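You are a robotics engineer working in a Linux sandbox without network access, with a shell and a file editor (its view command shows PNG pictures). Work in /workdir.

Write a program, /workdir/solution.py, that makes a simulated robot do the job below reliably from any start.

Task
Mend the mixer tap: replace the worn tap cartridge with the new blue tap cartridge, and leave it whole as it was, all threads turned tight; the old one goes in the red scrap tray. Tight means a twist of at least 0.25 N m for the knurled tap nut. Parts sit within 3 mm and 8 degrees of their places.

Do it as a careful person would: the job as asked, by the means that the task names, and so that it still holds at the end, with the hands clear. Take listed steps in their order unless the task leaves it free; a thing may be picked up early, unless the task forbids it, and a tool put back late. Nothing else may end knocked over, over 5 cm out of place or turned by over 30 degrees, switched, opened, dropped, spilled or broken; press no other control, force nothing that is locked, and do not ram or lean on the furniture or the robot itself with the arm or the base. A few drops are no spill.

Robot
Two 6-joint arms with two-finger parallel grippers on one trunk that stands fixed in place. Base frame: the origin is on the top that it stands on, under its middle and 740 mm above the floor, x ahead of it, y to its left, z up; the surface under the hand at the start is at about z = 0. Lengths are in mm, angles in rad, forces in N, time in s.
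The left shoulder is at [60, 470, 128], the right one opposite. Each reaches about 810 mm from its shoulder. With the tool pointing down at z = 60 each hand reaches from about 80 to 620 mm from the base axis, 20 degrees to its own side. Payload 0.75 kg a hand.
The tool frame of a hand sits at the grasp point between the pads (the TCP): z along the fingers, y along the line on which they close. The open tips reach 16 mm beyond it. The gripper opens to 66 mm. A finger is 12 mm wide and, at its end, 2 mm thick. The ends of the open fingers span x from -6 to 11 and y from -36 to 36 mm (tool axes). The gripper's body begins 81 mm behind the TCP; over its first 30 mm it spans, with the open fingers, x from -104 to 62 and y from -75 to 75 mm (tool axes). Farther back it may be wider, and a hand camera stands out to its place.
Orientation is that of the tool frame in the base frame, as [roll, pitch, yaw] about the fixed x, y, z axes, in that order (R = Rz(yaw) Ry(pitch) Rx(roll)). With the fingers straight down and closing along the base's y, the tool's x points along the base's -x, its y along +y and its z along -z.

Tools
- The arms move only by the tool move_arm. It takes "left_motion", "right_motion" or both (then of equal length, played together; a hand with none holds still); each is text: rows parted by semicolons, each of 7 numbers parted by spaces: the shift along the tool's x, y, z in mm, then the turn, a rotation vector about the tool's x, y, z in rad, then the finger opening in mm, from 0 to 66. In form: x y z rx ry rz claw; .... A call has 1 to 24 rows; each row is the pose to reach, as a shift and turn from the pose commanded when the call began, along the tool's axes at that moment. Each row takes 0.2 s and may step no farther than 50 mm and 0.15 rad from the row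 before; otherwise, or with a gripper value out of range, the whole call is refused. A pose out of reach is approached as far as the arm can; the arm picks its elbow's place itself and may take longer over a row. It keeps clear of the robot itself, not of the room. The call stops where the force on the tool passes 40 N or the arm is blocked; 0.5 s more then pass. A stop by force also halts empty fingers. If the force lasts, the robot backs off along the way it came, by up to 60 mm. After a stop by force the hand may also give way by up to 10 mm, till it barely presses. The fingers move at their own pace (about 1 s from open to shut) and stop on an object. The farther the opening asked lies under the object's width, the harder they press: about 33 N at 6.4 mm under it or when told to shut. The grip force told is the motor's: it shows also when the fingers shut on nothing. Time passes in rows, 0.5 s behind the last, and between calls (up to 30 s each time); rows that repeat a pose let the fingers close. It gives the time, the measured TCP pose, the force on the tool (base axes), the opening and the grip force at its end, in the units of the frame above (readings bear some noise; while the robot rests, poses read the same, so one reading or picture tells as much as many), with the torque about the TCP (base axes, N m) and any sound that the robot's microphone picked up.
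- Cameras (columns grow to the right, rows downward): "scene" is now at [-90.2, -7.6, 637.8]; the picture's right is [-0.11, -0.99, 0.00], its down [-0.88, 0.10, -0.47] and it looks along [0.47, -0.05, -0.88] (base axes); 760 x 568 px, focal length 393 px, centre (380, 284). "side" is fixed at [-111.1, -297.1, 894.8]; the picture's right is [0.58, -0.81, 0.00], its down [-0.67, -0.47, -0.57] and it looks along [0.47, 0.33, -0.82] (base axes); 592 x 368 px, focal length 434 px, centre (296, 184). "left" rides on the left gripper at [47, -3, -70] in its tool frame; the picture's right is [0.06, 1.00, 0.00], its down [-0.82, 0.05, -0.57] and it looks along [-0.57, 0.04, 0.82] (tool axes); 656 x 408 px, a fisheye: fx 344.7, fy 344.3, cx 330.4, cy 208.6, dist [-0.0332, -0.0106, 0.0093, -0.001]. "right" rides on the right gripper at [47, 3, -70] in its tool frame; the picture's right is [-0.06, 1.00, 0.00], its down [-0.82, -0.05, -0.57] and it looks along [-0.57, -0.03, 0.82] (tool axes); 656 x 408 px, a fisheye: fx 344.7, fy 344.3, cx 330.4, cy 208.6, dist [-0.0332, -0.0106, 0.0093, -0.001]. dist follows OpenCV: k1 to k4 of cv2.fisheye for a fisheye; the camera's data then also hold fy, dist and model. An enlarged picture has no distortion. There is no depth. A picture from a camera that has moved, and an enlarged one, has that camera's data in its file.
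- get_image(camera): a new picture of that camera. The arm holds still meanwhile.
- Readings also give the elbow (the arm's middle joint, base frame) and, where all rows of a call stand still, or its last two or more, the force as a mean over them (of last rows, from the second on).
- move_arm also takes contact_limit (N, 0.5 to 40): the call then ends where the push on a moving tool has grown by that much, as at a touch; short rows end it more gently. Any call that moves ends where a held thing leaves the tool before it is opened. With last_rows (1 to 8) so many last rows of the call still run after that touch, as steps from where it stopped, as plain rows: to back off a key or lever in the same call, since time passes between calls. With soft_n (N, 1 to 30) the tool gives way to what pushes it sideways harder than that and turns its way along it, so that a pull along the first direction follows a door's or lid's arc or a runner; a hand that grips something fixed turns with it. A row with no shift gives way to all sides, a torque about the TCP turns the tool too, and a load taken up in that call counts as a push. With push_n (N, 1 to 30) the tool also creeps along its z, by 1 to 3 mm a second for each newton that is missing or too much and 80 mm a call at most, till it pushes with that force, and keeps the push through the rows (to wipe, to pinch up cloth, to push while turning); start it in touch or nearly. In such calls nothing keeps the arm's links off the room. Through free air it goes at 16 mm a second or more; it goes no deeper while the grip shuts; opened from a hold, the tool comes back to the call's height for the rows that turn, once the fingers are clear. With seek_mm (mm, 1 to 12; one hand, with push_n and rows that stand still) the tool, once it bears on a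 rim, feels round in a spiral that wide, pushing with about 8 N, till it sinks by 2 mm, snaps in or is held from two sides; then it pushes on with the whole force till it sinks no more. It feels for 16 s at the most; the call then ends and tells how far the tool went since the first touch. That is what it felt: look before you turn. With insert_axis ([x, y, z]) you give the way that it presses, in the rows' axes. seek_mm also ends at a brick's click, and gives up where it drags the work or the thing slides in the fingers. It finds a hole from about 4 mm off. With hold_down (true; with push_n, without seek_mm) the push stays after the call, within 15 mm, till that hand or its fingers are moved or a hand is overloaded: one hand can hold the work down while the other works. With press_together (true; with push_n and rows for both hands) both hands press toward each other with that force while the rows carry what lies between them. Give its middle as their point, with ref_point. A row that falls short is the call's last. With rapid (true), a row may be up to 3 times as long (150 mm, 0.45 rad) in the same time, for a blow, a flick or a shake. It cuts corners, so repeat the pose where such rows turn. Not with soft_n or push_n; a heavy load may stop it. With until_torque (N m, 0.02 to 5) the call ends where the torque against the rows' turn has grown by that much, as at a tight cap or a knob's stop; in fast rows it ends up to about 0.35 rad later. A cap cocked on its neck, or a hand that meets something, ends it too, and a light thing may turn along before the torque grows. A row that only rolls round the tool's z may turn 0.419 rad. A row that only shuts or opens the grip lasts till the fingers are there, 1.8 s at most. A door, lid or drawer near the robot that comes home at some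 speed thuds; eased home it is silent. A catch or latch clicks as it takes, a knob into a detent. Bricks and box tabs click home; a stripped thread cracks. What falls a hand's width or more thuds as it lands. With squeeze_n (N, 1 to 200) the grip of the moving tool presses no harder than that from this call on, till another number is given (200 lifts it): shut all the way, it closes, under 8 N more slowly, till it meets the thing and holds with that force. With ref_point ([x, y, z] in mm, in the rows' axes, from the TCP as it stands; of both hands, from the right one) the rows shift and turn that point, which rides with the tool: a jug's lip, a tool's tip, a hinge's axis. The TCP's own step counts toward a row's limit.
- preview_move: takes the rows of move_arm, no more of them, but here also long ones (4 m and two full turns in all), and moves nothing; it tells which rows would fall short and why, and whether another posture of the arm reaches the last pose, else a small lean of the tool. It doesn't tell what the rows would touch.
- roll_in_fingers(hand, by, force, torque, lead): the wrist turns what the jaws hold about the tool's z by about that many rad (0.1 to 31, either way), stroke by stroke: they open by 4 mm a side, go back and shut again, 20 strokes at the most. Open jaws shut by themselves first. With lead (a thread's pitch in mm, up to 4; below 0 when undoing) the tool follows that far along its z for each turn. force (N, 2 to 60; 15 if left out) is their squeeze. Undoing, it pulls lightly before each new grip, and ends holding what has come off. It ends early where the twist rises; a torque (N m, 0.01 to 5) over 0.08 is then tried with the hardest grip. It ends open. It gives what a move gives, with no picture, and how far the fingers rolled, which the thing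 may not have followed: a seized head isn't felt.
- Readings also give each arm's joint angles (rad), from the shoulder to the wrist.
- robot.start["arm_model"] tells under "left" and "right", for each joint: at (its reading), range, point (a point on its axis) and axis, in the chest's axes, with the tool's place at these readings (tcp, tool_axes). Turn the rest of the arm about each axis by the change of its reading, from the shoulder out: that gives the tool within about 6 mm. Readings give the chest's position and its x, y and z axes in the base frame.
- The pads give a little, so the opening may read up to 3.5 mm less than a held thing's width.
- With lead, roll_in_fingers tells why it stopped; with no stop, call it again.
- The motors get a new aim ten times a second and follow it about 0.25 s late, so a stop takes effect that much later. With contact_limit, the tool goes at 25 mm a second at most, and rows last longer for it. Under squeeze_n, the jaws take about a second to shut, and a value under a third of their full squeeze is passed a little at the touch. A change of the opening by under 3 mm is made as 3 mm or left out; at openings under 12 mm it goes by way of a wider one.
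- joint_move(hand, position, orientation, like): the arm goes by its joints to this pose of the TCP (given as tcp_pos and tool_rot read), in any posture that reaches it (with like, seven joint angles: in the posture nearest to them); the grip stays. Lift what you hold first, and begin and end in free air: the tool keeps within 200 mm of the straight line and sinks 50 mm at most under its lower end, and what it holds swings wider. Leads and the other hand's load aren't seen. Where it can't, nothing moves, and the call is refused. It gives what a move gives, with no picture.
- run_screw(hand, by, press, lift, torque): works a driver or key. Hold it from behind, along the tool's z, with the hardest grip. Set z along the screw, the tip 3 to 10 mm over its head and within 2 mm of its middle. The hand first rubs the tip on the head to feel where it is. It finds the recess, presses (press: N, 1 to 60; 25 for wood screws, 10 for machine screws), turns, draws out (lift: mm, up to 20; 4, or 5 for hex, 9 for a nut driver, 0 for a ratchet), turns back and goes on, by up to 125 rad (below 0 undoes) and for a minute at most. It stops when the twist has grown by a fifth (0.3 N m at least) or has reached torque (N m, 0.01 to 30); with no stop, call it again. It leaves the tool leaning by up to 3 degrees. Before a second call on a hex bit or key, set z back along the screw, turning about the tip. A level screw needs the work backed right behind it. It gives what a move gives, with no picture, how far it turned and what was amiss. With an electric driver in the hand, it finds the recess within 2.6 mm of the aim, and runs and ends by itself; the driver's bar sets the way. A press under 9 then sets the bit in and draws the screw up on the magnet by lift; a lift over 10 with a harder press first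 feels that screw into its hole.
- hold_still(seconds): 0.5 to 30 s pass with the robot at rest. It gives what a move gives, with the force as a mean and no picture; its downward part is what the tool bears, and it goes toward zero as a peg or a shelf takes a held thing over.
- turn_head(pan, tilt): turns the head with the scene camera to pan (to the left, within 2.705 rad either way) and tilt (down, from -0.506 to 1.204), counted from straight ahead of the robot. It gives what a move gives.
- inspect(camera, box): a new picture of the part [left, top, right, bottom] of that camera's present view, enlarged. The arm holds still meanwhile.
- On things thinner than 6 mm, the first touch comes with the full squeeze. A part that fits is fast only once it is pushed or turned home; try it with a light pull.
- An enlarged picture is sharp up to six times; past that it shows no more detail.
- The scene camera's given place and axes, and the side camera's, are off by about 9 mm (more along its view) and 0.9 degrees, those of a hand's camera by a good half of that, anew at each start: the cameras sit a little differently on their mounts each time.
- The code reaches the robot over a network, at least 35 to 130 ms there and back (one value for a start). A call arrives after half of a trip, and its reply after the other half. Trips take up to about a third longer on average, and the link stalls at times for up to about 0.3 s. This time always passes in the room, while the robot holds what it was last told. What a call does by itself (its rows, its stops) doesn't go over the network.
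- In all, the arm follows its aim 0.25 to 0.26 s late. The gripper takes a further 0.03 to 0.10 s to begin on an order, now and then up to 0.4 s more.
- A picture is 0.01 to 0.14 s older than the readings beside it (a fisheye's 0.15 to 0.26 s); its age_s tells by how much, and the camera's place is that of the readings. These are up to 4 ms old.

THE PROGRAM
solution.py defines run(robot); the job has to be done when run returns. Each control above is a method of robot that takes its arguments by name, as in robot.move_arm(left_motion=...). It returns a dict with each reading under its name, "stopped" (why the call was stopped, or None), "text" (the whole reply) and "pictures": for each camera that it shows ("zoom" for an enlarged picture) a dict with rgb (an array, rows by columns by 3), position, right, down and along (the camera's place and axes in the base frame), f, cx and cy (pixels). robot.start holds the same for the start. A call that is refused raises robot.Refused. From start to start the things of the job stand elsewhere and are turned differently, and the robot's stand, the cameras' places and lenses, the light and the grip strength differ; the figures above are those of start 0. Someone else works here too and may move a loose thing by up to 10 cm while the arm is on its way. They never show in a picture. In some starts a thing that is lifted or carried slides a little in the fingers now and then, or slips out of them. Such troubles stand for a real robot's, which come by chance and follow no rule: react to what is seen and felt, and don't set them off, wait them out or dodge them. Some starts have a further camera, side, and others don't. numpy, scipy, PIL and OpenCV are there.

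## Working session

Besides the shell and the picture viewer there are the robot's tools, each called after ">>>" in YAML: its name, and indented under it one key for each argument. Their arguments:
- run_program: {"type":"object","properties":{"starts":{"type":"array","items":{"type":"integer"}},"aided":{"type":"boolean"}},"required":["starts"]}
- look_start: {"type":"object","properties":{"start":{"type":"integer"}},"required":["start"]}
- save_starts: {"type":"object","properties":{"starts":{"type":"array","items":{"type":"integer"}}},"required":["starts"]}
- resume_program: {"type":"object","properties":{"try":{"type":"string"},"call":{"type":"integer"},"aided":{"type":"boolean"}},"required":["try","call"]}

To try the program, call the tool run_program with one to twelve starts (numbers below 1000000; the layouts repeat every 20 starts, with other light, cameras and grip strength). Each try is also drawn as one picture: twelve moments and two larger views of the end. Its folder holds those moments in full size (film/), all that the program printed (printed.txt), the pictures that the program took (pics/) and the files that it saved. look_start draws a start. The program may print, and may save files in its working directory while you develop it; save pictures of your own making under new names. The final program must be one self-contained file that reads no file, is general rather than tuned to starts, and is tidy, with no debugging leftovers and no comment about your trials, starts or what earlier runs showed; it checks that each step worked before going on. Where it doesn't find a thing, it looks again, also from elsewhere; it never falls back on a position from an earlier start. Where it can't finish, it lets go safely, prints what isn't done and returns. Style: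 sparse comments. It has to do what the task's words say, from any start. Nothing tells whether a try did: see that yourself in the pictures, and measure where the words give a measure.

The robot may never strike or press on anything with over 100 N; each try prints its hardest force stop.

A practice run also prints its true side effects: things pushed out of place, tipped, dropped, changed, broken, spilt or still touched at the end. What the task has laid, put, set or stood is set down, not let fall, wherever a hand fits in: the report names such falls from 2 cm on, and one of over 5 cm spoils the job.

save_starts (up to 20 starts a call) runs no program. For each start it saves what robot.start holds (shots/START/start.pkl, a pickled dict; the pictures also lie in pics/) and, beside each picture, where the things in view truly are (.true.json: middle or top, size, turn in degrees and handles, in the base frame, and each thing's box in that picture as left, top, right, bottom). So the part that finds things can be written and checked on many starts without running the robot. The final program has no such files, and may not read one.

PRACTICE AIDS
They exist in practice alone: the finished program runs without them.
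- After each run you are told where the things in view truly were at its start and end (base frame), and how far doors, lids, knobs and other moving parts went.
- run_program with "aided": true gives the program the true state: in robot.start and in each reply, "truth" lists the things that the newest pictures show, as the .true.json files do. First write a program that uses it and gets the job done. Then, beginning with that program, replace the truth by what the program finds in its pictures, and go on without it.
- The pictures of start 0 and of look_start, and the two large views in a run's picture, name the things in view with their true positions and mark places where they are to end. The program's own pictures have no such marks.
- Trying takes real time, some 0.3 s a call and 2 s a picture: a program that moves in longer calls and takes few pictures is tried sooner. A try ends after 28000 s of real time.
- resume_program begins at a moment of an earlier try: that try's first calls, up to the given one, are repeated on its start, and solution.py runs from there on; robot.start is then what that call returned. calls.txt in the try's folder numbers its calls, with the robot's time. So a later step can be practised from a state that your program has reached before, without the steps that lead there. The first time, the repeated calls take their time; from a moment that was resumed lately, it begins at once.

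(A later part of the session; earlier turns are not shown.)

```bash
cd /workdir && ls && wc -l src/*.py && cat src/g_job.py
```

```text
__pycache__
dev
pics
runs
shots
solution.py
src
start0
  100 src/a_geom.py
  233 src/b_view.py
  222 src/c_arm.py
  152 src/d_shape.py
   98 src/e_parts.py
   82 src/f_scene.py
  713 src/g_job.py
 1600 total
# ---------------------------------------------------------------- the job

WIDE = [110, 0, 550, 240]
IN_HAND, SIDEWAYS = (20, 0.5, 20, 0.008, 0.2, 0.02), (21, 21, 0, 0, 0, 0)
HEAD_POSES = ((-0.25, 1.1), (0.35, 1.1), (-0.8, 1.1))
TRAY, TRAY_FLOOR, LEAFLET = np.array([65.0, 75.0, 25.0]), 4.0, 265.0
POST = np.array([[[-60, -35, 0], [30, 35, 600]], [[-48, -48, 0], [48, 48, 20]]])
FOOT = np.array([[[-150, -100, 0], [100, 100, 18]], [[-65, -65, 0], [65, 65, 170]]])
Way = collections.namedtuple("Way", "arm spot grasp opening side")


class Job:
    def __init__(self, robot):
        self.robot, self.mishaps = robot, (Trouble, robot.Refused, ValueError)
        self.arms = self.right, self.left = Arm(robot, "right"), Arm(robot, "left")
        self.parts = self.worn, self.nut, _, _, self.lever, self.new = parts()
        self.stack = list(self.parts[:-1])
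        self.tap = self.tray = self.bare = self.leaflet = self.hold = self.perch = None
        self.head = np.eye(4)
        self.before, self.misses = [], []

    @property
    def top(self):
        return max([128] + [part.seat + part.shape.height for part in self.stack])

    def level(self, p):
        within = lambda X, size: (abs(apply(inv(X), p)[:2]) < size[:2]).all()
        return BOARD[2] * within(self.tap, BOARD) + TRAY_FLOOR * within(self.tray, TRAY)

    # ------------------------------------------------------------ looking with the head

    def scene(self, point=None, half=0):
        if point is None:
            view = self.overview = View(self.robot.get_image(camera="scene")["pictures"]["scene"])
            self.lens = view.T
            view.T = view.T @ self.head
            return view
        whole = self.overview
        r = half * whole.f / norm(point - whole.T[:3, 3]) * np.array([1.34, 1])
        c = np.clip(whole.project(point), r, np.array([whole.w, whole.h]) - r)
        view = View(self.robot.inspect(camera="scene", box=[int(a) for a in (*(c - r), *(c + r))])["pictures"]["zoom"])
        view.T = whole.T @ inv(self.lens) @ view.T
        view.fresh = sample(whole.fresh, view.within(whole))
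        return view

    def head_views(self):
        for pan, tilt in HEAD_POSES:
            self.robot.turn_head(pan=pan, tilt=tilt)
            self.robot.hold_still(seconds=0.5)
            yield self.scene()

    def look_round(self, look, name):
        for view in self.head_views():
            if (found := look(view)) is not None:
                return found
        raise Trouble(f"the {name} was not found")

    def find_tap(self, whole):
        board = guess_board(whole)
        if board is None:
            return None
        view, found = self.scene(board[:3, 3] + 60 * UP, 150), []
        for quarter in range(4):
            fit = fit_board(view, inv(board @ spin(quarter * np.pi / 2)) @ view.T, 2, False)
            if fit:
                seen = view.T @ inv(fit[0])
                found.append((seen, fit_shape(view, WHOLE_TAP, seen, seen, np.array([1, 1, 1, 0.01, 0.01, 0.02]))[1]))
        say("tap candidates", [(round(f[1], 2), show(f[0])) for f in found])
        if not found:
            return None
        seen = best(found)[0]
        tap = upright(seen[:3, 3] * [1, 1, 0], heading(seen))
        self.head = inv(self.lens) @ tap @ inv(seen) @ self.lens
        return tap

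    def align(self):
        """A hand finds the tap's place better than the head does, so the head's view is shifted to agree."""
        arm = self.right
        for x, y in ((-15, 0), (-55, 0), (-15, -45), (-15, 45)):
            arm.glide(*arm.line(self.tap @ downward([x, y, 285])), rest=1)
            view = arm.picture(WIDE)
            if fit := fit_board(view, inv(self.tap) @ view.T, 13, True):
                error = pose(p=gap(self.tap @ fit[0], view.T)[:3] * [0.75, 0.75, 0])
                self.tap, self.head = error @ self.tap, inv(self.lens) @ error @ self.lens @ self.head
                say("   aligned", error[:3, 3], x, y, show(self.tap))
                arm.learn(self.tap @ fit[0], fit[1])
                return arm.glide(*arm.line(self.lookout(arm)), rest=1)
        raise Trouble("the hand camera does not show the tap's board")

    def find_tray(self, whole):
        for place in blobs(whole, whole.mask("red"), 10, 9000, 40000):
            return upright(place * [1, 1, 0], heading(self.tap))
        return None

    # ------------------------------------------------------------ finding a loose part

    def suspects(self, view, part, before=None):
        """Where something shows that is not accounted for, nearest first to where the part last was."""
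        board, tray, *others = (view.covered(apply(X, block(*zip(low - 2, high + 2, (2, 2, 2)))))
                                for X, low, high in self.boxes(part))
        plain = view.mask("mat") + board * view.mask("wood") + tray * view.mask("red") > 0
        fresh = (~plain if before is None else changes(view, before)) & ~np.any(others, 0)
        own = view.mask("brass" if part.colour in ("warm", "wood") else part.colour) > 0
        margin = 7 if view is self.overview else 25
        view.fresh = cv2.dilate(cleaned(fresh, 2), np.ones((margin, margin))).astype(np.float32)
        places = []
        for mask in (own & fresh & ~plain, fresh):
            for place in blobs(view, cleaned(mask, 3), 20, 120, 7500):
                on_robot = norm(place) < 90 or any(norm((place - arm.shoulder)[:2]) < 150 for arm in self.arms)
                likely = before is not None or place[0] > 0 and not on_robot and look_up(self.leaflet, place) > 0
                if likely and norm(place - self.tap[:3, 3]) < 600 and all(norm(place - p) > 20 for p in places):
                    places.append(place)
        return sorted(places, key=lambda p: norm(p - part.last))[:5]

    def examine(self, view, part, place, rests, tilt):
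        """The part's fits near that place, each a quality, a spot and a side. rests: the heights and slants to try."""
        own = view.mask(part.colour) * view.fresh * view.covered(place + block((-45, 45, 2), (-45, 45, 2), (0, 0, 1)))
        found = []
        for side, shape in enumerate(part.sides):
            centre, guesses = (shape.points.min(0) + shape.points.max(0)) / 2, []
            spins, length = part.spins(side), norm(shape.points - centre, axis=1).max()
            for height, slant in rests:
                seen = pose(turn(slant), view.on_plane(view.project(place), height + centre[2]))
                for yaw in [heading(self.tap)] if spins else np.arange(0, 2 * np.pi, 7 / length):
                    guesses.append(scan(view, shape, seen @ spin(yaw) @ shift(*-centre), SIDEWAYS, 3.5))
            for guess, _ in sorted(guesses, key=lambda g: -g[1])[:4]:
                X, quality = fit_part(view, shape, part.colour, guess, (4, 4, 0, 0, 0, 0 if spins else 0.15),
                                      (20, 20, 1, tilt, tilt, 0.001 if spins else 1))
                inside = view.covered(apply(X, 1.1 * shape.points - 0.1 * centre))
                quality *= 0.6 + 0.4 * own[inside].sum() / (own.sum() + 1)
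                doubt = 0.1 * sum(norm(apply(X, centre) - T[:3, 3]) < 30 for T in self.misses)
                if guess[2, 2] > 0.999:
                    X = upright([*X[:2, 3], self.level(apply(X, centre))], heading(X))
                    doubt += 0.2 * (abs(X[2, 3] - guess[2, 3]) > 5)
                found.append((quality - min(doubt, 0.2) - 0.4 * (tilt - 0.02), X, side))
        say("search", part.name, place, tilt, " ".join(f"{max(f[0] for f in found if f[2] == k):.2f}" for k in range(len(part.sides))), show(max(found, key=lambda f: f[0])[1]), self.robot.true(part))
        return found

    def poses(self, view, part, place, tilt):
        """Fits of the part near that place: lying level, or else leaning on the board's edge."""
        levels = {self.level(place + d) for d in block((-15, 15, 2), (-15, 15, 2), (0, 0, 1))}
        found = self.examine(view, part, place, [(level, 0 * UP) for level in levels], tilt)
        p = apply(inv(self.tap), place)[:2]
        k = np.argmax(abs(p) - BOARD[:2])
        if abs(abs(p[k]) - BOARD[k]) < 35 and max(fit[0] for fit in found) < 0.58:
            edge = np.cross(UP, np.sign(p[k]) * self.tap[:3, k])
            found += self.examine(view, part, place, [(BOARD[2] / 2, angle * edge) for angle in (0.22, 0.45)], 0.15)
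        return found

    def sightings(self, part):
        for view, before in zip(self.head_views(), self.before):
            for reference in (before, None) if part is self.new else (before,):
                for place in self.suspects(view, part, reference):
                    yield self.poses(self.scene(place, 80), part, place, 0.02)
        posts = (-60, -110), (-60, 90), (-190, -130), (-90, 200), (70, -240)
        for x, y in sorted(posts, key=lambda post: norm(apply(self.tap, [*post, 0]) - part.last)):
            arm, above = self.left if y > 150 else self.right, self.tap @ downward([x, y, 260])
            if arm.posture(above) is not None:
                self.travel(arm, above)
                view = arm.picture(WIDE)
                self.park(arm)
                for place in self.suspects(view, part):
                    yield self.poses(view, part, place, 0.04)

    def search(self, part):
        self.park(self.right)
        self.park(self.left)
        found = [(0.3, None, 0)]
        for count, fits in enumerate(self.sightings(part)):
            found = sorted(found + fits, key=lambda fit: -fit[0])
            if found[0][0] > max(0.45, 0.62 - 0.03 * count):
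                break
        self.bare = from_above(next(self.head_views()), "mat") > 0.5
        if found[0][1] is None:
            raise Trouble(f"the {part.name} was not found")
        part.lay(*found[0][1:])

    # ------------------------------------------------------------ looking with a hand

    def sight(self):
        """A hand picture over the tap; the board in it corrects the arm's pose."""
        arm = self.right
        view = arm.picture(WIDE)
        fit = fit_board(view, inv(self.tap) @ view.T, 3, self.lever not in self.stack + [arm.load])
        say("   sight", "jump " + str(gap(view.T, self.tap @ fit[0])[:3]) if fit else "NO BOARD")
        if fit:
            arm.learn(self.tap @ fit[0], fit[1])
            view.T = arm.T @ arm.mount
        return view

    def in_hand(self, arm, view):
        """Measures how the part sits in the fingers, for it may slide."""
        part, fits = arm.load, [(arm.T @ self.hold, 0.38)]
        for sunk, x, z, swing, doubt in ((0, 3, 3, 0.08, 0), (9, 7, 14, 0.16, 0.04), (5, 10, 18, 0.6, 0.06)):
            guess = shift(z=-sunk) @ arm.T @ self.hold
            X, quality = fit_part(view, part.shape, part.colour, guess, (x, 0, z, 0, swing, 0), IN_HAND)
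            fits.append((X, quality - doubt))
            if best(fits)[1] > 0.52:
                break
        self.hold = inv(arm.T) @ best(fits)[0]
        say("   in hand", part.name, show(part.grasp @ self.hold), round(best(fits)[1], 2), "at", show(inv(self.tap) @ best(fits)[0]), self.robot.true(part, self.tap), [round(float(f[1]), 2) for f in fits[1:]])

    def on_table(self, arm, view, part, guess, reach):
        spins = part.spins(part.side)
        tilt = 0.1 if guess[2, 2] < 0.99 else 0.012 if arm.sightings and arm.T[2, 2] < -0.93 else 0.05
        *span, yaw = reach, reach, reach / 3, 0, 0, min(0.2, reach / 60)
        if not arm.sightings:
            *span, yaw = 40, 40, 7, 0.05, 0.05, 0.01
        X, quality = fit_part(view, part.sides[part.side], part.colour, guess, (*span, 0 if spins else yaw),
                              (20, 20, 20, tilt, tilt, 0.001 if spins else 1))
        say("   on table", part.name, show(X), round(quality, 2), self.robot.true(part))
        if quality < (0.33 if part.side else 0.4):
            return None
        if not arm.sightings:
            arm.learn(guess @ inv(X) @ view.T, np.diag([0.1] * 3 + [4000] * 3))
            X, view.T = arm.T @ arm.mount @ inv(view.T) @ X, arm.T @ arm.mount
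        return X

    def on_tap(self, part, leans=()):
        """Looks down on the tap for the part: its pose on or above its seat, perhaps with one of the leans, or None."""
        self.travel(self.right, self.tap @ downward([0, 0, np.clip(self.right.T[2, 3], self.top + 35, self.top + 75)]))
        view, yaw, shape = self.sight(), 0.0 if part.round else 1.0, part.shape

        def fit(guess, reach, tilt):
            span = (reach, reach, 4, 0, 0, yaw * reach / 20)
            return fit_part(view, shape, part.colour, guess, span, (20, 20, 20, tilt, tilt, yaw + 0.001))

        X, quality = fit(self.tap @ shift(z=part.seat), 3, 0.01)
        if quality < 0.6:
            raised = [self.tap @ shift(z=part.seat + height) for height in np.arange(4, part.entry + 24, 8)]
            tilts = [pose(p=shape.middle) @ spin(a) @ pitch(lean) @ spin(-a) @ pose(p=-shape.middle)
                     for lean in leans for a in np.arange(8) * np.pi / 4]
            cocked = [scan(view, shape, T @ E, SIDEWAYS, 3.5) for T in raised for E in tilts]
            raised += [T for T, _ in sorted(cocked, key=lambda guess: -guess[1])[:6]]
            X, quality = best([(X, quality + 0.1)] + [fit(T, 7, 0.1) for T in raised])
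        say("   SEATED", part.name, show(inv(self.tap @ shift(z=part.seat)) @ X), round(quality, 2), self.robot.true(part, self.tap))
        quality -= 0.1 * sum(norm(gap(X, T)[:3]) < 8 for T in self.misses)
        return X if quality > 0.53 and X[2, 3] > part.seat - 8 else None

    # ------------------------------------------------------------ room

    def boxes(self, part):
        """What stands about, other than the part: each a pose with the low and the high corner."""
        column = np.array([28, 28, self.top])
        fixed = [(self.tap, BOARD * [-1, -1, 0], BOARD), (self.tray, TRAY * [-1, -1, 0], TRAY),
                 (self.tap, column * [-1, -1, 0], column), (self.tap, SPOUT * [1, -1, 0.7], SPOUT * [0, 1, 1])]
        loose = [(p.spot, p.sides[p.side].points) for p in self.parts if p.spot is not None and p is not part]
        loose += [(self.tap @ shift(z=self.lever.seat), LEVER.points)] * (self.lever in self.stack)
        return fixed + [(X, points.min(0), points.max(0)) for X, points in loose]

    def obstacles(self, part):
        feet = [(pose(p=arm.shoulder * [1, 1, 0]), *box) for arm in self.arms for box in FOOT]
        return self.boxes(part) + feet + [(np.eye(4), *box) for box in POST]

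    def room(self, T, opening, part, slim=False):
        """How far the hand at T keeps from everything but the part and what is under the fingers."""
        points = apply(T, hand_points(opening, slim))
        if points[:, 2].min() < -1 or not from_box(points + UP, self.tap, -BOARD, BOARD).all():
< truncated lines 276-416 >
....sides[part.side]
        part.spot, arm.claw = None, way.opening
        self.misses.append(way.spot @ way.grasp)
        if not (self.line_up(part, way) and self.grip(arm, part, inv(shape.frame) @ way.grasp)):
            self.let_go(arm, way.opening, 40)
            return False
        self.misses = []
        p = apply(inv(self.tap), way.spot[:3, 3]) * [1, 1, 0]
        away = self.tap[:3, :3] @ (p - np.clip(p, SPOUT * [1, -1, 0], SPOUT * [0, 1, 0]))
        aside = away * max(0, 45 / (norm(away) + 1) - 1)
        arm.glide(*(pose(p=lift) @ arm.T for lift in (12 * UP, aside + 14 * UP, aside + 30 * UP)), step=10, rest=1)
        self.in_hand(arm, arm.picture(WIDE))
        return True

    def set_down(self, arm, spot, side=0):
        part = arm.load
        goal = lambda height: shift(z=height) @ spot @ self.stance(part, side) @ inv(self.hold)
        self.travel(arm, goal(22))
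        self.in_hand(arm, arm.picture(WIDE))
        arm.descend(goal(6), 4)
        for _ in range(5):
            before = arm.T
            arm.press(4, 5)
            X = arm.T @ self.hold @ inv(self.stance(part, side))
            if gap(arm.T, before)[2] < 1.5 and X[2, 3] < spot[2, 3] + 6:
                break
        say("   down", show(X), self.robot.true(part))
        part.lay(upright([*X[:2, 3], spot[2, 3]], heading(X)), side)
        self.let_go(arm, gape(arm.held), 38 - np.clip(apply(self.hold, part.shape.points)[:, 2].min(), -45, 0))

    def fetch(self, arm, part):
        """Ends with the part in this arm's fingers, held the way it goes on the tap."""
        other = self.left if arm is self.right else self.right
        for attempt in range(min(10, 15 - len(self.misses))):
            if part.spot is None:
                self.search(part)
            roomy, cramped = (self.ways(part, part.spot, part.side, (arm, other), tight) for tight in (False, True))
            for way in itertools.chain(roomy, cramped):
                self.park(other if way.arm is arm else arm)
                if all(way.arm.reaches(way.spot @ way.grasp @ shift(z=-height)) for height in (0, 85)):
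                    break
            else:
                self.misses.append(part.spot)
                part.spot = None
                raise Trouble(f"the {part.name} is out of reach")
            say("   grasp", way.arm.side, show(way.grasp @ inv(part.sides[part.side].frame @ part.grasp)), part.side, way.side, way.opening)
            spun = inv(way.spot) @ part.spot
            if self.pick_up(part, way):
                if attempt < 3 and not part.side and part is not self.nut:
                    self.hold = self.hold @ spun
                tipped, askew = part.side, gap(np.eye(4), part.grasp @ self.hold)
                if way.arm is arm and not tipped and norm(askew[:3]) < 18 and norm(askew[3:]) < 0.2:
                    return
                spot = self.free_spot(part, way.side, (way.arm, way.arm if way.side else arm))
                self.set_down(way.arm, spot, way.side)
                if tipped and part.shape is CARTRIDGE:
                    part.spot = None
        raise Trouble(f"the {part.name} could not be picked up")

    # ------------------------------------------------------------ on the tap

    def take_off(self, part):
        arm, seated = self.right, self.tap @ shift(z=part.seat)
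        spot = seated if self.perch is None else self.perch
        grasps = [spot @ part.grasp @ pitch(lean) for lean in (0, 0.25, -0.25, 0.5, -0.5)]
        grasp = next((T for T in grasps if arm.posture(T @ shift(z=-60)) is not None), grasps[0])
        arm.claw = part.opening
        self.misses += [] if self.perch is None else [self.perch]
        above = grasp @ shift(z=min(-30, grasp[2, 3] - self.top - 32))
        self.travel(arm, above)
        arm.settle(above, 2.5)
        self.sight()
        arm.descend(grasp @ shift(z=-8), 1.5)
        self.sight()
        arm.descend(grasp, 1.0)
        if part is self.nut:
            self.unscrew(4 if self.perch is None else 0)
        elif not self.grip(arm, part, inv(spot) @ grasp):
            raise Lost(f"the {part.name} was not gripped")
        self.forget(part)
        self.misses = []
        free = lambda: shift(z=self.top + 14 - part.seat) @ seated @ inv(self.hold)
        arm.glide(shift(z=np.clip(gap(arm.T, free())[2], 0, 30)) @ arm.T, step=6)
        if not arm.glide(free(), step=10, rest=1):
            raise Lost(f"the {part.name} does not come off")
        self.in_hand(arm, self.sight())
        arm.glide(free(), step=8)

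    def unscrew(self, least):
        """Turns the nut back under a light pull; after the least number of strokes it tries to lift it off."""
        arm, home = self.right, self.right.q[5]
        for stroke in range(bool(least), 10):
            if stroke:
                arm.roll(2.7 - arm.q[5])
            if not self.grip(arm, self.nut, self.nut.grasp):
                raise Lost("the nut was not gripped")
            low = arm.T[2, 3]
            arm.play([arm.row(shift(z=-4))])
            if stroke and arm.roll(-2.7 - arm.q[5])["stopped"]:
                raise Lost("the nut does not turn freely")
            if stroke >= least:
                arm.glide(shift(z=16) @ arm.T, step=5)
                say("   pulled", arm.T[2, 3] - low, arm.force)
                if arm.T[2, 3] > low + 6.5 and arm.force[2] > -15:
                    arm.glide(shift(z=14) @ arm.T, step=7)
                    return arm.roll(home - arm.q[5])
                arm.glide(shift(z=-16) @ arm.T, step=8)
            arm.play([arm.row(shift(z=2.7))])
            arm.load = None
            arm.fingers(self.nut.opening)
        raise Trouble("the nut does not come off")

    def put_on(self, part):
        arm = self.right
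        goal = lambda height: self.tap @ shift(z=part.seat + height) @ inv(self.hold)
        offset = lambda: inv(self.tap @ shift(z=part.seat)) @ arm.T @ self.hold
        look = lambda: self.in_hand(arm, self.sight())
        clear = self.top + 14 - part.seat
        self.travel(arm, goal(clear + 10))
        look()
        arm.descend(goal(clear), 2)
        for attempt in range(6):
            if offset()[2, 3] > max(part.entry + 25, clear - 8):
                arm.descend(goal(clear - 11), 1.2)
            arm.descend(goal(part.entry + 7), 1)
            look()
            arm.descend(goal(part.entry + 3), 0.6)
            say("   lined up", show(offset()))
            if attempt:
                arm.sink(4)
                say("   sunk", show(offset()), arm.force)
                if offset()[2, 3] > 6.5:
                    arm.press(part.push, 6, seek_mm=3)
            arm.sink(part.push)
            say("   pressed", show(offset()), arm.force)
            if part is self.lever and not arm.snapped and offset()[2, 3] < 5:
                arm.press(part.push + 7, 6)
            arm.relax()
            look()
            if arm.snapped or offset()[2, 3] < (6.5 if part is self.nut else 3):
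                break
            say("! stuck", show(offset()))
            arm.glide(goal(part.entry + 14), step=8, rest=1)
            look()
        else:
            raise Trouble(f"the {part.name} does not go on")
        home = arm.q[5]
        fast = self.tighten() if part is self.nut else arm.snapped or part is not self.lever
        say("   fast" if fast else "! NOT FAST", part.name)
        self.stack.append(part)
        self.let_go(arm, 66, 0)
        if part is self.nut:
            arm.roll(home - arm.q[5])
        arm.glide(shift(z=self.top + 35 - goal(0)[2, 3]) @ goal(0), step=12, rest=1)
        X = self.on_tap(part)
        if not fast or X is not None and (X[2, 3] > part.seat + 3.5 or X[2, 2] < 0.992):
            raise Lost(f"the {part.name} is not home")

    def tighten(self):
        """Runs the nut down stroke by stroke, then draws it up in small steps. False if it binds early or never."""
        arm, turned, drag = self.right, 0.0, [0.05]
        for _ in range(24):
            if arm.q[5] > 2.4:
                arm.load = None
                arm.fingers(self.nut.opening)
                arm.roll(-2.7 - arm.q[5])
                slid = (self.nut.grasp @ self.hold)[2, 3]
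                if slid < -4:
                    arm.glide(shift(z=slid) @ arm.T, step=6)
                if not self.grip(arm, self.nut, shift(z=slid * (slid < -4)) @ inv(self.hold)):
                    raise Lost("the nut was not gripped")
            start = arm.q[5]
            reply = arm.roll(min(2.7, 2.55 - start), 0.25 if turned < 12 else 0.13, until_torque=0.2)
            turned += arm.q[5] - start
            say("   turned", round(turned, 2), show(inv(self.tap) @ arm.T @ pose(DOWN)), arm.torque, reply["stopped"])
            if not reply["stopped"] and arm.torque[2] < 0.3:
                drag.append(arm.torque[2])
                continue
            twists = [0.0]
            while len(twists) < 16 and arm.q[5] < 2.97 and twists[-1] < 0.45:
                arm.roll(0.03)
                twists.append(arm.torque[2] - np.median(drag))
            say("   twists", np.array(twists), np.median(drag))
            if np.sort(twists)[-2] > 0.33 or twists[-1] >= 0.45:
                return turned > 12
        return False

    # ------------------------------------------------------------ the steps

    def forget(self, part):
        self.stack = [other for other in self.stack if other is not part]
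        part.spot = self.perch = None

    def take(self, arm, part):
        if part in self.stack or self.perch is not None:
            self.park(self.left)
            self.take_off(part)
            if arm is self.right:
                return
            self.set_down(self.right, self.free_spot(part, 0, self.arms))
        self.fetch(arm, part)

    def tray_spot(self, arm):
        """A spot in the middle of the tray as the hand sees it, for the tray may have been moved."""
        for _ in range(4):
            self.travel(arm, self.tray @ shift(z=45) @ inv(self.hold))
            view = arm.picture([0, 0, 656, 300])
            depth = from_mat(view) * (from_above(view, "red", 20) > 0.5)
            away = norm(TABLE - self.tray[:3, 3], axis=-1)
            spot = np.unravel_index((np.minimum(depth, 55) - 0.2 * away).argmax(), away.shape)
            say("   tray", self.tray[:3, 3], TABLE[spot], depth[spot])
            if depth[spot] > 45 and away[spot] < 35:
                return upright(TABLE[spot] + TRAY_FLOOR * UP, heading(self.tap))
            self.park(arm)
            self.tray = self.look_round(self.find_tray, "scrap tray")
        raise Trouble("the scrap tray was not found")

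    def strip(self, part):
        self.take(self.right, part)
        self.set_down(self.right, self.free_spot(part, 0, (self.right,)))

    def scrap(self, part):
        arm = self.left
        if part.spot is None and part not in self.stack and self.perch is None:
            self.search(part)
            self.tray = self.look_round(self.find_tray, "scrap tray")
            if self.level(apply(part.spot @ part.sides[part.side].frame, part.waists[0])) == TRAY_FLOOR:
                return
        self.take(arm, part)
        self.set_down(arm, self.tray_spot(arm))
        view = arm.picture(WIDE)
        if self.on_table(arm, view, part, part.spot, 7) is None or look_up(from_mat(view), part.spot[:3, 3]) < 25:
            raise Lost(f"the {part.name} does not stand in the tray")
        self.park(arm)

    def mount(self, part):
        self.take(self.right, part)
        self.put_on(part)

    def free_hand(self, part, lost):
        """Puts down what is held, or opens the fingers and lifts them. True if the part may have stayed on the tap."""
        arm = self.left if self.left.load or self.left.T[2, 3] < 200 else self.right
        if arm.load and not lost:
            side = np.argmin([(shape.frame @ inv(self.hold))[2, 2] for shape in part.sides])
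            self.set_down(arm, self.free_spot(part, side, (arm,)), side)
            self.forget(part)
            return False
        near = norm(gap(arm.T, self.tap)[:2]) < 90 and arm.T[2, 3] > 120
        if lost:
            part.last = arm.T[:3, 3] * [1, 1, 0]
            self.forget(part)
        self.let_go(arm, 66 if near else gape(arm.held or 66), 0)
        arm.glide(shift(z=max(10, (self.top + 70 if near else 120) - arm.T[2, 3])) @ arm.T, step=12)
        return near or not lost

    def recover(self, part, trouble):
        lost = isinstance(trouble, Lost)
        say("! RECOVER", part.name, trouble, show(inv(self.tap) @ self.right.T))
        if self.free_hand(part, lost) and part.spot is None and part not in self.stack:
            self.park(self.left)
            self.perch = self.on_tap(part, () if lost else (0.25, 0.5))

    def persist(self, step, part):
        say({"strip": "TAKE OFF", "scrap": "SCRAP", "mount": "PUT ON"}[step.__name__], part.name)
        trouble = None
        for _ in range(7):
            try:
                if trouble:
                    self.recover(part, trouble)
                return step(part)
            except self.mishaps as error:
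                trouble = error
                say(traceback.format_exc()) if not isinstance(error, Trouble) else 0
        with contextlib.suppress(*self.mishaps):
            self.free_hand(part, isinstance(trouble, Lost))
        raise trouble

    def prepare(self):
        for arm in (self.left, self.right):
            arm.claw = 66
            for yaw in (0, 0.6, -0.6, 1.2):
                arm.glide(*arm.line(self.lookout(arm) @ spin(yaw)), rest=1)
                if arm.calibrate():
                    break
            else:
                raise Trouble(f"the {arm.side} camera does not show the fingers")
        self.tap = self.look_round(self.find_tap, "tap")
        self.align()
        self.tray = self.look_round(self.find_tray, "scrap tray")
        self.before = list(self.head_views())
        self.leaflet = np.min([from_leaflet(view) for view in self.before], 0)
        for part in self.parts:
            part.last = self.tap[:3, 3]
        self.search(self.new)

    def mend(self):
        steps = [(f"take off the {part.name}", self.strip, part) for part in self.stack[:0:-1]]
        steps += [("put the worn cartridge in the tray", self.scrap, self.worn)]
        steps += [(f"fit the {part.name}", self.mount, part) for part in (self.new, *self.stack[1:])]
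        try:
            self.prepare()
            while steps:
                self.persist(*steps[0][1:])
                del steps[0]
            print("The tap is mended and the worn cartridge is in the tray.")
        except self.mishaps as trouble:
            print(f"Stopped: {trouble}. Not done:", "; ".join(step[0] for step in steps))
        for arm in self.arms:
            with contextlib.suppress(*self.mishaps):
                if self.before:
                    self.park(arm)


def run(robot):
    Job(robot).mend()
```

```bash
cd /workdir && cat src/c_arm.py && cat src/e_parts.py
```

```text
# ---------------------------------------------------------------- the arm

class Arm:
    """One arm. T is its tool's true pose: the reading, corrected by what its camera has seen."""

    JOINTS = [0, 1, 3, 4, 5, 6]

    def __init__(self, robot, side):
        self.robot, self.side = robot, side
        model = robot.start["arm_model"][side]
        chest = pose(np.array(robot.start["chest axes"], float).T, robot.start["chest position"])
        self.points = apply(chest, model["point"])[self.JOINTS]
        self.directions = unit(np.array(model["axis"], float)[self.JOINTS]) @ chest[:3, :3].T
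        self.zero, self.limits = np.array(model["at"])[self.JOINTS], np.array(model["range"])[self.JOINTS]
        self.shoulder = self.points[1]
        self.mount = self.load = self.held = None
        self.sightings, self.snapped = [], False
        self.errors = np.zeros(10)
        self.note(robot.start)
        self.claw = min(66.0, round(self.width))

    def note(self, reply):
        get = lambda name: reply[f"{self.side}_{name}"]
        self.reply = reply
        read = pose(Rotation.from_euler("xyz", get("tool_rot")).as_matrix(), get("tcp_pos"))
        self.q = np.array(get("joint angles"), float)[self.JOINTS]
        self.force, self.torque = np.array(get("wrist_force")), np.array(get("wrist_torque"))
        self.width = get("grip_width")
        if heard := re.search(r"heard: .*(snap|pop)", reply["text"]):
            self.snapped = heard[1] == "snap"
        self.read, self.tool = read, inv(self.chain(self.q)[-1]) @ read
        self.T = self.true(self.q, self.tool, self.errors)
        return reply

    def chain(self, q):
        T, out = np.eye(4), []
        for R, point in zip(turn(self.directions * (q - self.zero)[:, None]), self.points):
            T = T @ pose(R, point - R @ point)
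            out.append(T)
        return np.array(out)

    def true(self, q, tool, errors):
        return upright(errors[6:9], errors[9]) @ self.chain(q + errors[:6])[-1] @ tool

    def joints(self, T, q):
        """The joint readings, found from q on, at which the tool is truly at T; None if out of reach."""
        T, q = inv(upright(self.errors[6:9], self.errors[9])) @ T, q + self.errors[:6]
        for _ in range(25):
            links = self.chain(q)
            d = gap(links[-1] @ self.tool, T)
            if norm(d * [1, 1, 1, 100, 100, 100]) < 0.02:
                return q - self.errors[:6]
            axes = np.einsum("kij,kj->ki", links[:, :3, :3], self.directions)
            points = np.einsum("kij,kj->ki", links[:, :3, :3], self.points) + links[:, :3, 3]
            step = np.linalg.lstsq(np.c_[np.cross(axes, T[:3, 3] - d[:3] - points), axes].T, d, rcond=None)[0]
            q = q + step / max(1, abs(step).max() / 0.4)
        return None

    def posture(self, T):
        """The joint readings for the tool at T with the elbow up and the wrist unflipped; None if too near a limit."""
        x, y = T[:2, 3] - self.shoulder[:2]
        bearing = np.arctan2(y, x)
        q = self.joints(T, np.array([bearing, 0.3, 1.2, 0, 1.6, bearing - np.arctan2(-T[0, 1], T[1, 1])]))
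        if q is None:
            return None
        q[5] = wrap(q[5])
        spare = np.minimum(q - self.limits[:, 0], self.limits[:, 1] - q)
        return q if q[4] > 0.25 and (spare > [0.1, 0.1, 0.25, 1.3, 0.06, 0.05]).all() else None

    def line(self, goal):
        """Poses on the straight line to the goal, turning the way round that the joints allow."""
        q = self.posture(goal)
        if q is None:
            raise Trouble(f"the {self.side} arm does not reach far enough")
        count = 2 + int(max(norm(gap(self.T, goal)[:2]) / 25, abs(q - self.q).max() / 0.3))
        turned = lambda t: self.true(self.q + t * (q - self.q), self.tool, self.errors)[:3, :3]
        return [pose(turned(t), blend(self.T, goal, t)[:3, 3]) for t in np.linspace(0, 1, count)]

    def eased(self, path):
        """The poses, tilted back where the wrist does not bend that far."""
        q = self.q
        for T in path:
            for _ in range(20):
                q = q if (found := self.joints(T, q)) is None else found
                if found is None or q[4] < self.limits[4, 1] - 0.05:
                    break
                T = pose(turn(-0.04 * self.chain(q)[4, :3, :3] @ self.directions[4]) @ T[:3, :3], T[:3, 3])
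            yield T

    def learn(self, camera, information):
        """Refits the joints' offsets to the camera poses seen so far; the newest counts most."""
        self.sightings = self.sightings[-7:] + [(self.q, self.tool, camera, np.linalg.cholesky(information).T)]
        prior = np.array([0.03] * 6 + [10, 10, 4, 0.02])
        drift = np.array([1.5] * 3 + [0.006] * 3)

        def residuals(errors):
            out = [errors / prior]
            for age, (q, tool, seen, root) in enumerate(self.sightings[::-1]):
                E = inv(seen) @ self.true(q, tool, errors) @ self.mount
                e = np.r_[E[:3, 3], rotvec(E[:3, :3])]
                out.append(e / drift / 2 if age else root @ e)
            return np.concatenate(out)

        self.errors = least_squares(residuals, self.errors, x_scale=prior, max_nfev=8).x
        self.note(self.reply)

    def motion(self, rows):
        return {f"{self.side}_motion": "; ".join(" ".join(f"{v:.4f}" for v in row) for row in rows)}

    def play(self, rows, **options):
        reply = self.note(self.robot.move_arm(**self.motion(rows), **options))
        if self.load and self.width < max(self.claw + 2, self.held - 5):
            raise Lost(f"the {self.load.name} slipped out of the fingers")
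        return reply

    def commands(self, path):
        """The poses to ask for so that the tool truly follows the path, as far as that is in reach."""
        q, out = self.q, []
        for T in path:
            q = self.joints(T, q)
            if q is None:
                break
            out.append(self.chain(q)[-1] @ self.tool)
        return out

    def row(self, E):
        return [*E[:3, 3], *rotvec(E[:3, :3]), self.claw]

    def reaches(self, T):
        """Whether the tool gets there, with a margin, without meeting the robot's own body."""
        inward = pose(p=12 * unit((self.shoulder - T[:3, 3]) * [1, 1, 0]) - 8 * UP)
        path = self.commands([shift(z=max(0, 150 - T[2, 3])) @ P for P in self.line(T)[1:]])
        path += self.commands([inward @ T])
        path = path[::-1 - len(path) // 20][::-1]
        reply = self.robot.preview_move(**self.motion([self.row(inv(self.read) @ P) for P in path]))
        say("   preview", len(path), reply["text"][:300]) if "every row" not in reply["text"] else 0
        return not re.search(rf" {len(path)} \(row [^;]*body", reply["text"])

    def glide(self, *targets, step=30.0, rest=0, **options):
        """Through the poses in straight lines, easing in and out. False if stopped on the way."""
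        corners = [self.T, *targets]
        legs = [max(norm(d[:3]) / step, norm(d[3:]) / 0.125, 1e-6) for d in map(gap, corners, corners[1:])]
        ends = np.r_[0, np.cumsum(legs)]
        ramp = [0.35, 0.7] if ends[-1] > 2.5 else []
        paces = np.array(ramp + [1.0] * int(np.ceil(ends[-1] - 2 * sum(ramp))) + ramp[::-1])
        path = []
        for s in np.cumsum(paces) / paces.sum() * ends[-1]:
            k = min(np.searchsorted(ends, s) - 1, len(legs) - 1)
            path.append(blend(corners[k], corners[k + 1], (s - ends[k]) / legs[k]))
        start, wanted, path = self.read, len(path), self.commands(path)
        whole = len(path) == wanted
        path += path[-1:] * rest
        while path:
            count = len(path) if len(path) <= 23 else 18
            part, path = path[:count], path[count:]
            reply = self.play([self.row(inv(start) @ T) for T in part], **options)
            start = part[-1]
            if reply["stopped"] or "out of reach" in reply["text"]:
                return False
        return whole

    def roll(self, angle, pace=0.4, **options):
        """Turns the wrist alone; positive is clockwise as seen from above."""
        count = 1 + int(abs(angle) / pace)
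        return self.play([[0, 0, 0, 0, 0, angle * (i + 1) / count, self.claw] for i in range(count)], **options)

    def settle(self, target, within=0.8, tries=5):
        for _ in range(tries):
            d = gap(self.T, target)
            if norm(d[:3] * [1, 1, 0.4]) < within and norm(d[3:]) < 0.012 * within:
                return True
            if not self.glide(blend(self.T, target, 1.0 if norm(d[:3]) > 6 else 0.8), step=15):
                return False
        return False

    def descend(self, target, within=0.7):
        """Down in shrinking steps, so that the joints' friction keeps its sense while the aim is corrected."""
        for left in (14, 7, 3, 1):
            if left + 1.5 < apply(inv(self.T), target[:3, 3])[2] and not self.glide(target @ shift(z=-left), step=12):
                return False
        for _ in range(5):
            E = inv(self.T) @ target
            if norm(E[:2, 3]) < within and -3 < E[2, 3] < 2 and norm(rotvec(E[:3, :3])) < 0.015 * within:
                break
            overshoot, touching = -E[2, 3] * (-3 < E[2, 3] < 0), self.force[2] > 10
            if norm(self.force[:2]) > 16 or not self.glide(target @ shift(z=overshoot - 4 * touching)):
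                return False
        return True

    def press(self, force, rows, **options):
        way = (inv(self.read) @ self.commands([shift(z=-5) @ self.T])[0])[:3, 3]
        return self.play([self.row(np.eye(4))] * rows, push_n=force, insert_axis=unit(way).tolist(), **options)

    def sink(self, force):
        """Presses down until the tool goes no deeper."""
        for _ in range(6):
            before = self.T
            self.press(force, 6)
            if gap(self.T, before)[2] < 1.5:
                break

    def relax(self):
        """A stop at a touch ends a sideways strain, which would fling the hand aside when it lets go."""
        if norm(self.force[:2]) > 7:
            self.play([self.row(shift(z=z)) for z in (2, 4, 6)], contact_limit=0.5)

    def fingers(self, opening, rest=0, **options):
        self.claw = opening
        return self.play([[0] * 6 + [opening]] * (1 + rest), **options)

    def picture(self, box):
        view = View(self.robot.inspect(camera=self.side, box=box)["pictures"]["zoom"])
        if self.mount is not None:
            view.T = self.T @ self.mount
        return view

    def calibrate(self):
        view = self.picture([140, 70, 520, 290])
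        self.mount = fit_mount(view, inv(self.read) @ view.T, self.width)
        return self.mount is not None


NUT = Shape([(21.5, 0), (24.9, 0), (24.9, 26.2), (23.85, 27.3), (9.9, 27.3), (9.9, 24), (21.5, 24)])
RING = Shape([(10.3, 0), (14.9, 0), (14.9, 8.9), (14.4, 9.4), (10.3, 9.4)])
DOME = Shape([(26, 0), (28, 0), (28, 58.1), (25, 61.2), (8, 61.2), (8, 59), (26, 59)])
CARTRIDGE = Shape([(0, 0), (15.5, 0), (15.5, 39), (14.5, 40), (9, 40), (9, 53.2), (8, 54.2), (0, 54.2)],
                  [(-3.9, 3.9, 54.2, 80.3), (3.9, 3.9, 54.2, 80.3), (-19.3, 3.2, 16, 34.7), (-15, 3.2, 16, 34.7)])
ROLLED_CARTRIDGE = Shape([*CARTRIDGE.profile[:-1], (4.8, 54.2), (4.8, 80.3), (0, 80.3)])
LEVER = Shape([], [(-15.5, 15.1, 0, 19.4), (15.5, 15.1, 0, 19.4), (-83.3, 11.4, 15, 19.4), (-15.5, 14.9, 14, 19.4),
                   (-14.8, 14, 19.4, 20.5), (14.4, 14, 19.4, 20.5),
                   (-82.2, 10.3, 19.4, 20.5), (-16.2, 13.8, 19.4, 20.5)],
              [(2.5, 0, 4, 21.2), (2.5, 0, -4, 21.2)], 4.4 * np.array([(1, 1, 0), (1, -1, 0), (-1, -1, 0), (-1, 1, 0)]))
WHOLE_TAP = Shape([], [(-83.3, 11.4, 182, 187), (15.5, 15.1, 181, 187), (-124, 16, 75, 85.4), (-28, 16, 70, 85.4)])
FINGERTIPS = shift(-3.5, 0, -9)


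def lug_angle(view, X):
    """By which quarter turn the pose of a cartridge that is seen from above misses its lug."""
    lug = np.array([[x, y, z] for x in (-18.5, -17.5) for y in (-2, 0, 2) for z in (18, 26, 34)])
    body = CARTRIDGE.lines[norm(CARTRIDGE.lines[:, :2], axis=1) < 15.6, :3]
    outline = cv2.convexHull(view.project(apply(X, body * [1.05, 1.05, 1])).astype(np.float32))
    scores = []
    for quarter in range(4):
        uv = view.project(apply(X @ spin(quarter * np.pi / 2), lug))
        clear = np.array([cv2.pointPolygonTest(outline, (u, v), False) < 0 for u, v in uv]) & view.shows(uv)
        scores.append((sample(view.mask("blue"), uv[None])[0, clear].sum() + 0.4) / (clear.sum() + 1))
    say("lug", np.array(scores))
    return np.argmax(scores) * np.pi / 2


class Part:
    """seat: its height on the tap; entry: how far above that it first meets a tight place; push: what seats it;
    grip: the point by which it is held when upright; waists: the same when tipped, the best first;
    sides: the ways in which it can rest, each with the side to turn it onto next."""

    def __init__(self, name, shape, colour, seat, entry, push, grip, waists, sides):
        self.name, self.shape, self.colour = name, shape, colour
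        self.seat, self.entry, self.push, self.waists = seat, entry, push, waists
        self.sides, self.after = [shape.resting(tipped) for tipped, _ in sides], [after for _, after in sides]
        self.grasp = downward(grip)
        self.opening = gape(self.width(self.grasp))
        self.round = not len(shape.bars)
        self.spot, self.side, self.last = None, 0, None

    def lay(self, X, side):
        self.spot, self.side, self.last = X, side, X[:3, 3]

    def spins(self, side):
        """Whether it looks the same however it is turned when it rests on that side."""
        return self.round and side != 1

    def width(self, grasp):
        pads = block((0, 7, 3), (-33, 33, 133), (-8, 15, 7))
        return 2 * abs(pads[self.shape.contains(apply(grasp, pads)), 1]).max(initial=0)

    def grasps(self, side):
        """The ways to hold it as it rests: cost, the tool's pose on its spot, and the side to put it down on."""
        frame = self.sides[side].frame
        if not side:
            quarters = (0,) if self.round else (0, 2) if self.shape is LEVER else (0, 1, -1, 2)
            for lean, quarter in itertools.product((0, 0.3, -0.3, 0.55, -0.55, 0.75, -0.75), quarters):
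                cost = 10 * abs(lean) + abs(quarter) + 3 * bool(lean or quarter)
                yaw = quarter * np.pi / 2
                yield cost, frame @ spin(yaw) @ self.grasp @ pitch(lean), 0
                if self.shape is LEVER:
                    yield cost + 12, frame @ downward(self.waists[1] + 9 * UP, yaw) @ pitch(lean), 0
                elif self.shape is CARTRIDGE and abs(lean) > 0.5:
                    for eighth in (0, np.pi / 4):
                        yield cost + 12, frame @ downward(32 * UP, yaw + eighth) @ pitch(lean) @ FINGERTIPS, 0
            return
        onward = frame[:3, :3] @ self.sides[self.after[side]].frame[2, :3]
        for rank, waist in enumerate(self.waists):
            above = downward(apply(frame, waist), np.arctan2(onward[1], onward[0]))
            for lean, yaw in itertools.product((0, 0.3, -0.3, 0.55, -0.55, 0.72, 0.8, -0.8), (0, np.pi)):
                grasp = above @ pitch(lean) @ spin(yaw) @ FINGERTIPS
                if lean > 0.7 and not rank:
                    yield 8 - 10 * lean, grasp, self.after[side]
                else:
                    yield 20 + 10 * abs(lean) + 3 * rank, grasp, side


def gape(width):
    return min(66, max(30, width + 16))


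def parts():
    axial = lambda *heights: [z * UP for z in heights]
    two = [(np.eye(4), 0), (pitch(np.pi / 2), 0)]
    three = two + [(pitch(np.pi), 1)]
    five = [(pitch(-0.2), 0)] + three[1:] + [(bank(side * np.pi / 2) @ spin(side * 0.054), 1) for side in (-1, 1)]
    worn, new = (Part(name, CARTRIDGE, colour, 100, 28, 12, (2.5, 0, 73), axial(26, 8, 47, 68), two)
                 for name, colour in (("worn cartridge", "wood"), ("blue cartridge", "blue")))
    worn.sides[1] = new.sides[1] = ROLLED_CARTRIDGE.resting(pitch(np.pi / 2))
    nut = Part("nut", NUT, "warm", 117, 13, 6, (0.5, 0, 20), axial(14), three)
    ring = Part("ring", RING, "red", 144, 10.5, 4, (2, 0, 17), axial(5), two)
    dome = Part("dome", DOME, "grey", 100, 44, 5, (2, 0, 48), axial(33, 12, 52), three)
    lever = Part("lever", LEVER, "grey", 167, 13.5, 18, (2, 0, 17), [(0, 0, 10), (-40, 0, 17.5), (-76, 0, 17.5)], five)
    return worn, nut, ring, dome, lever, new
```

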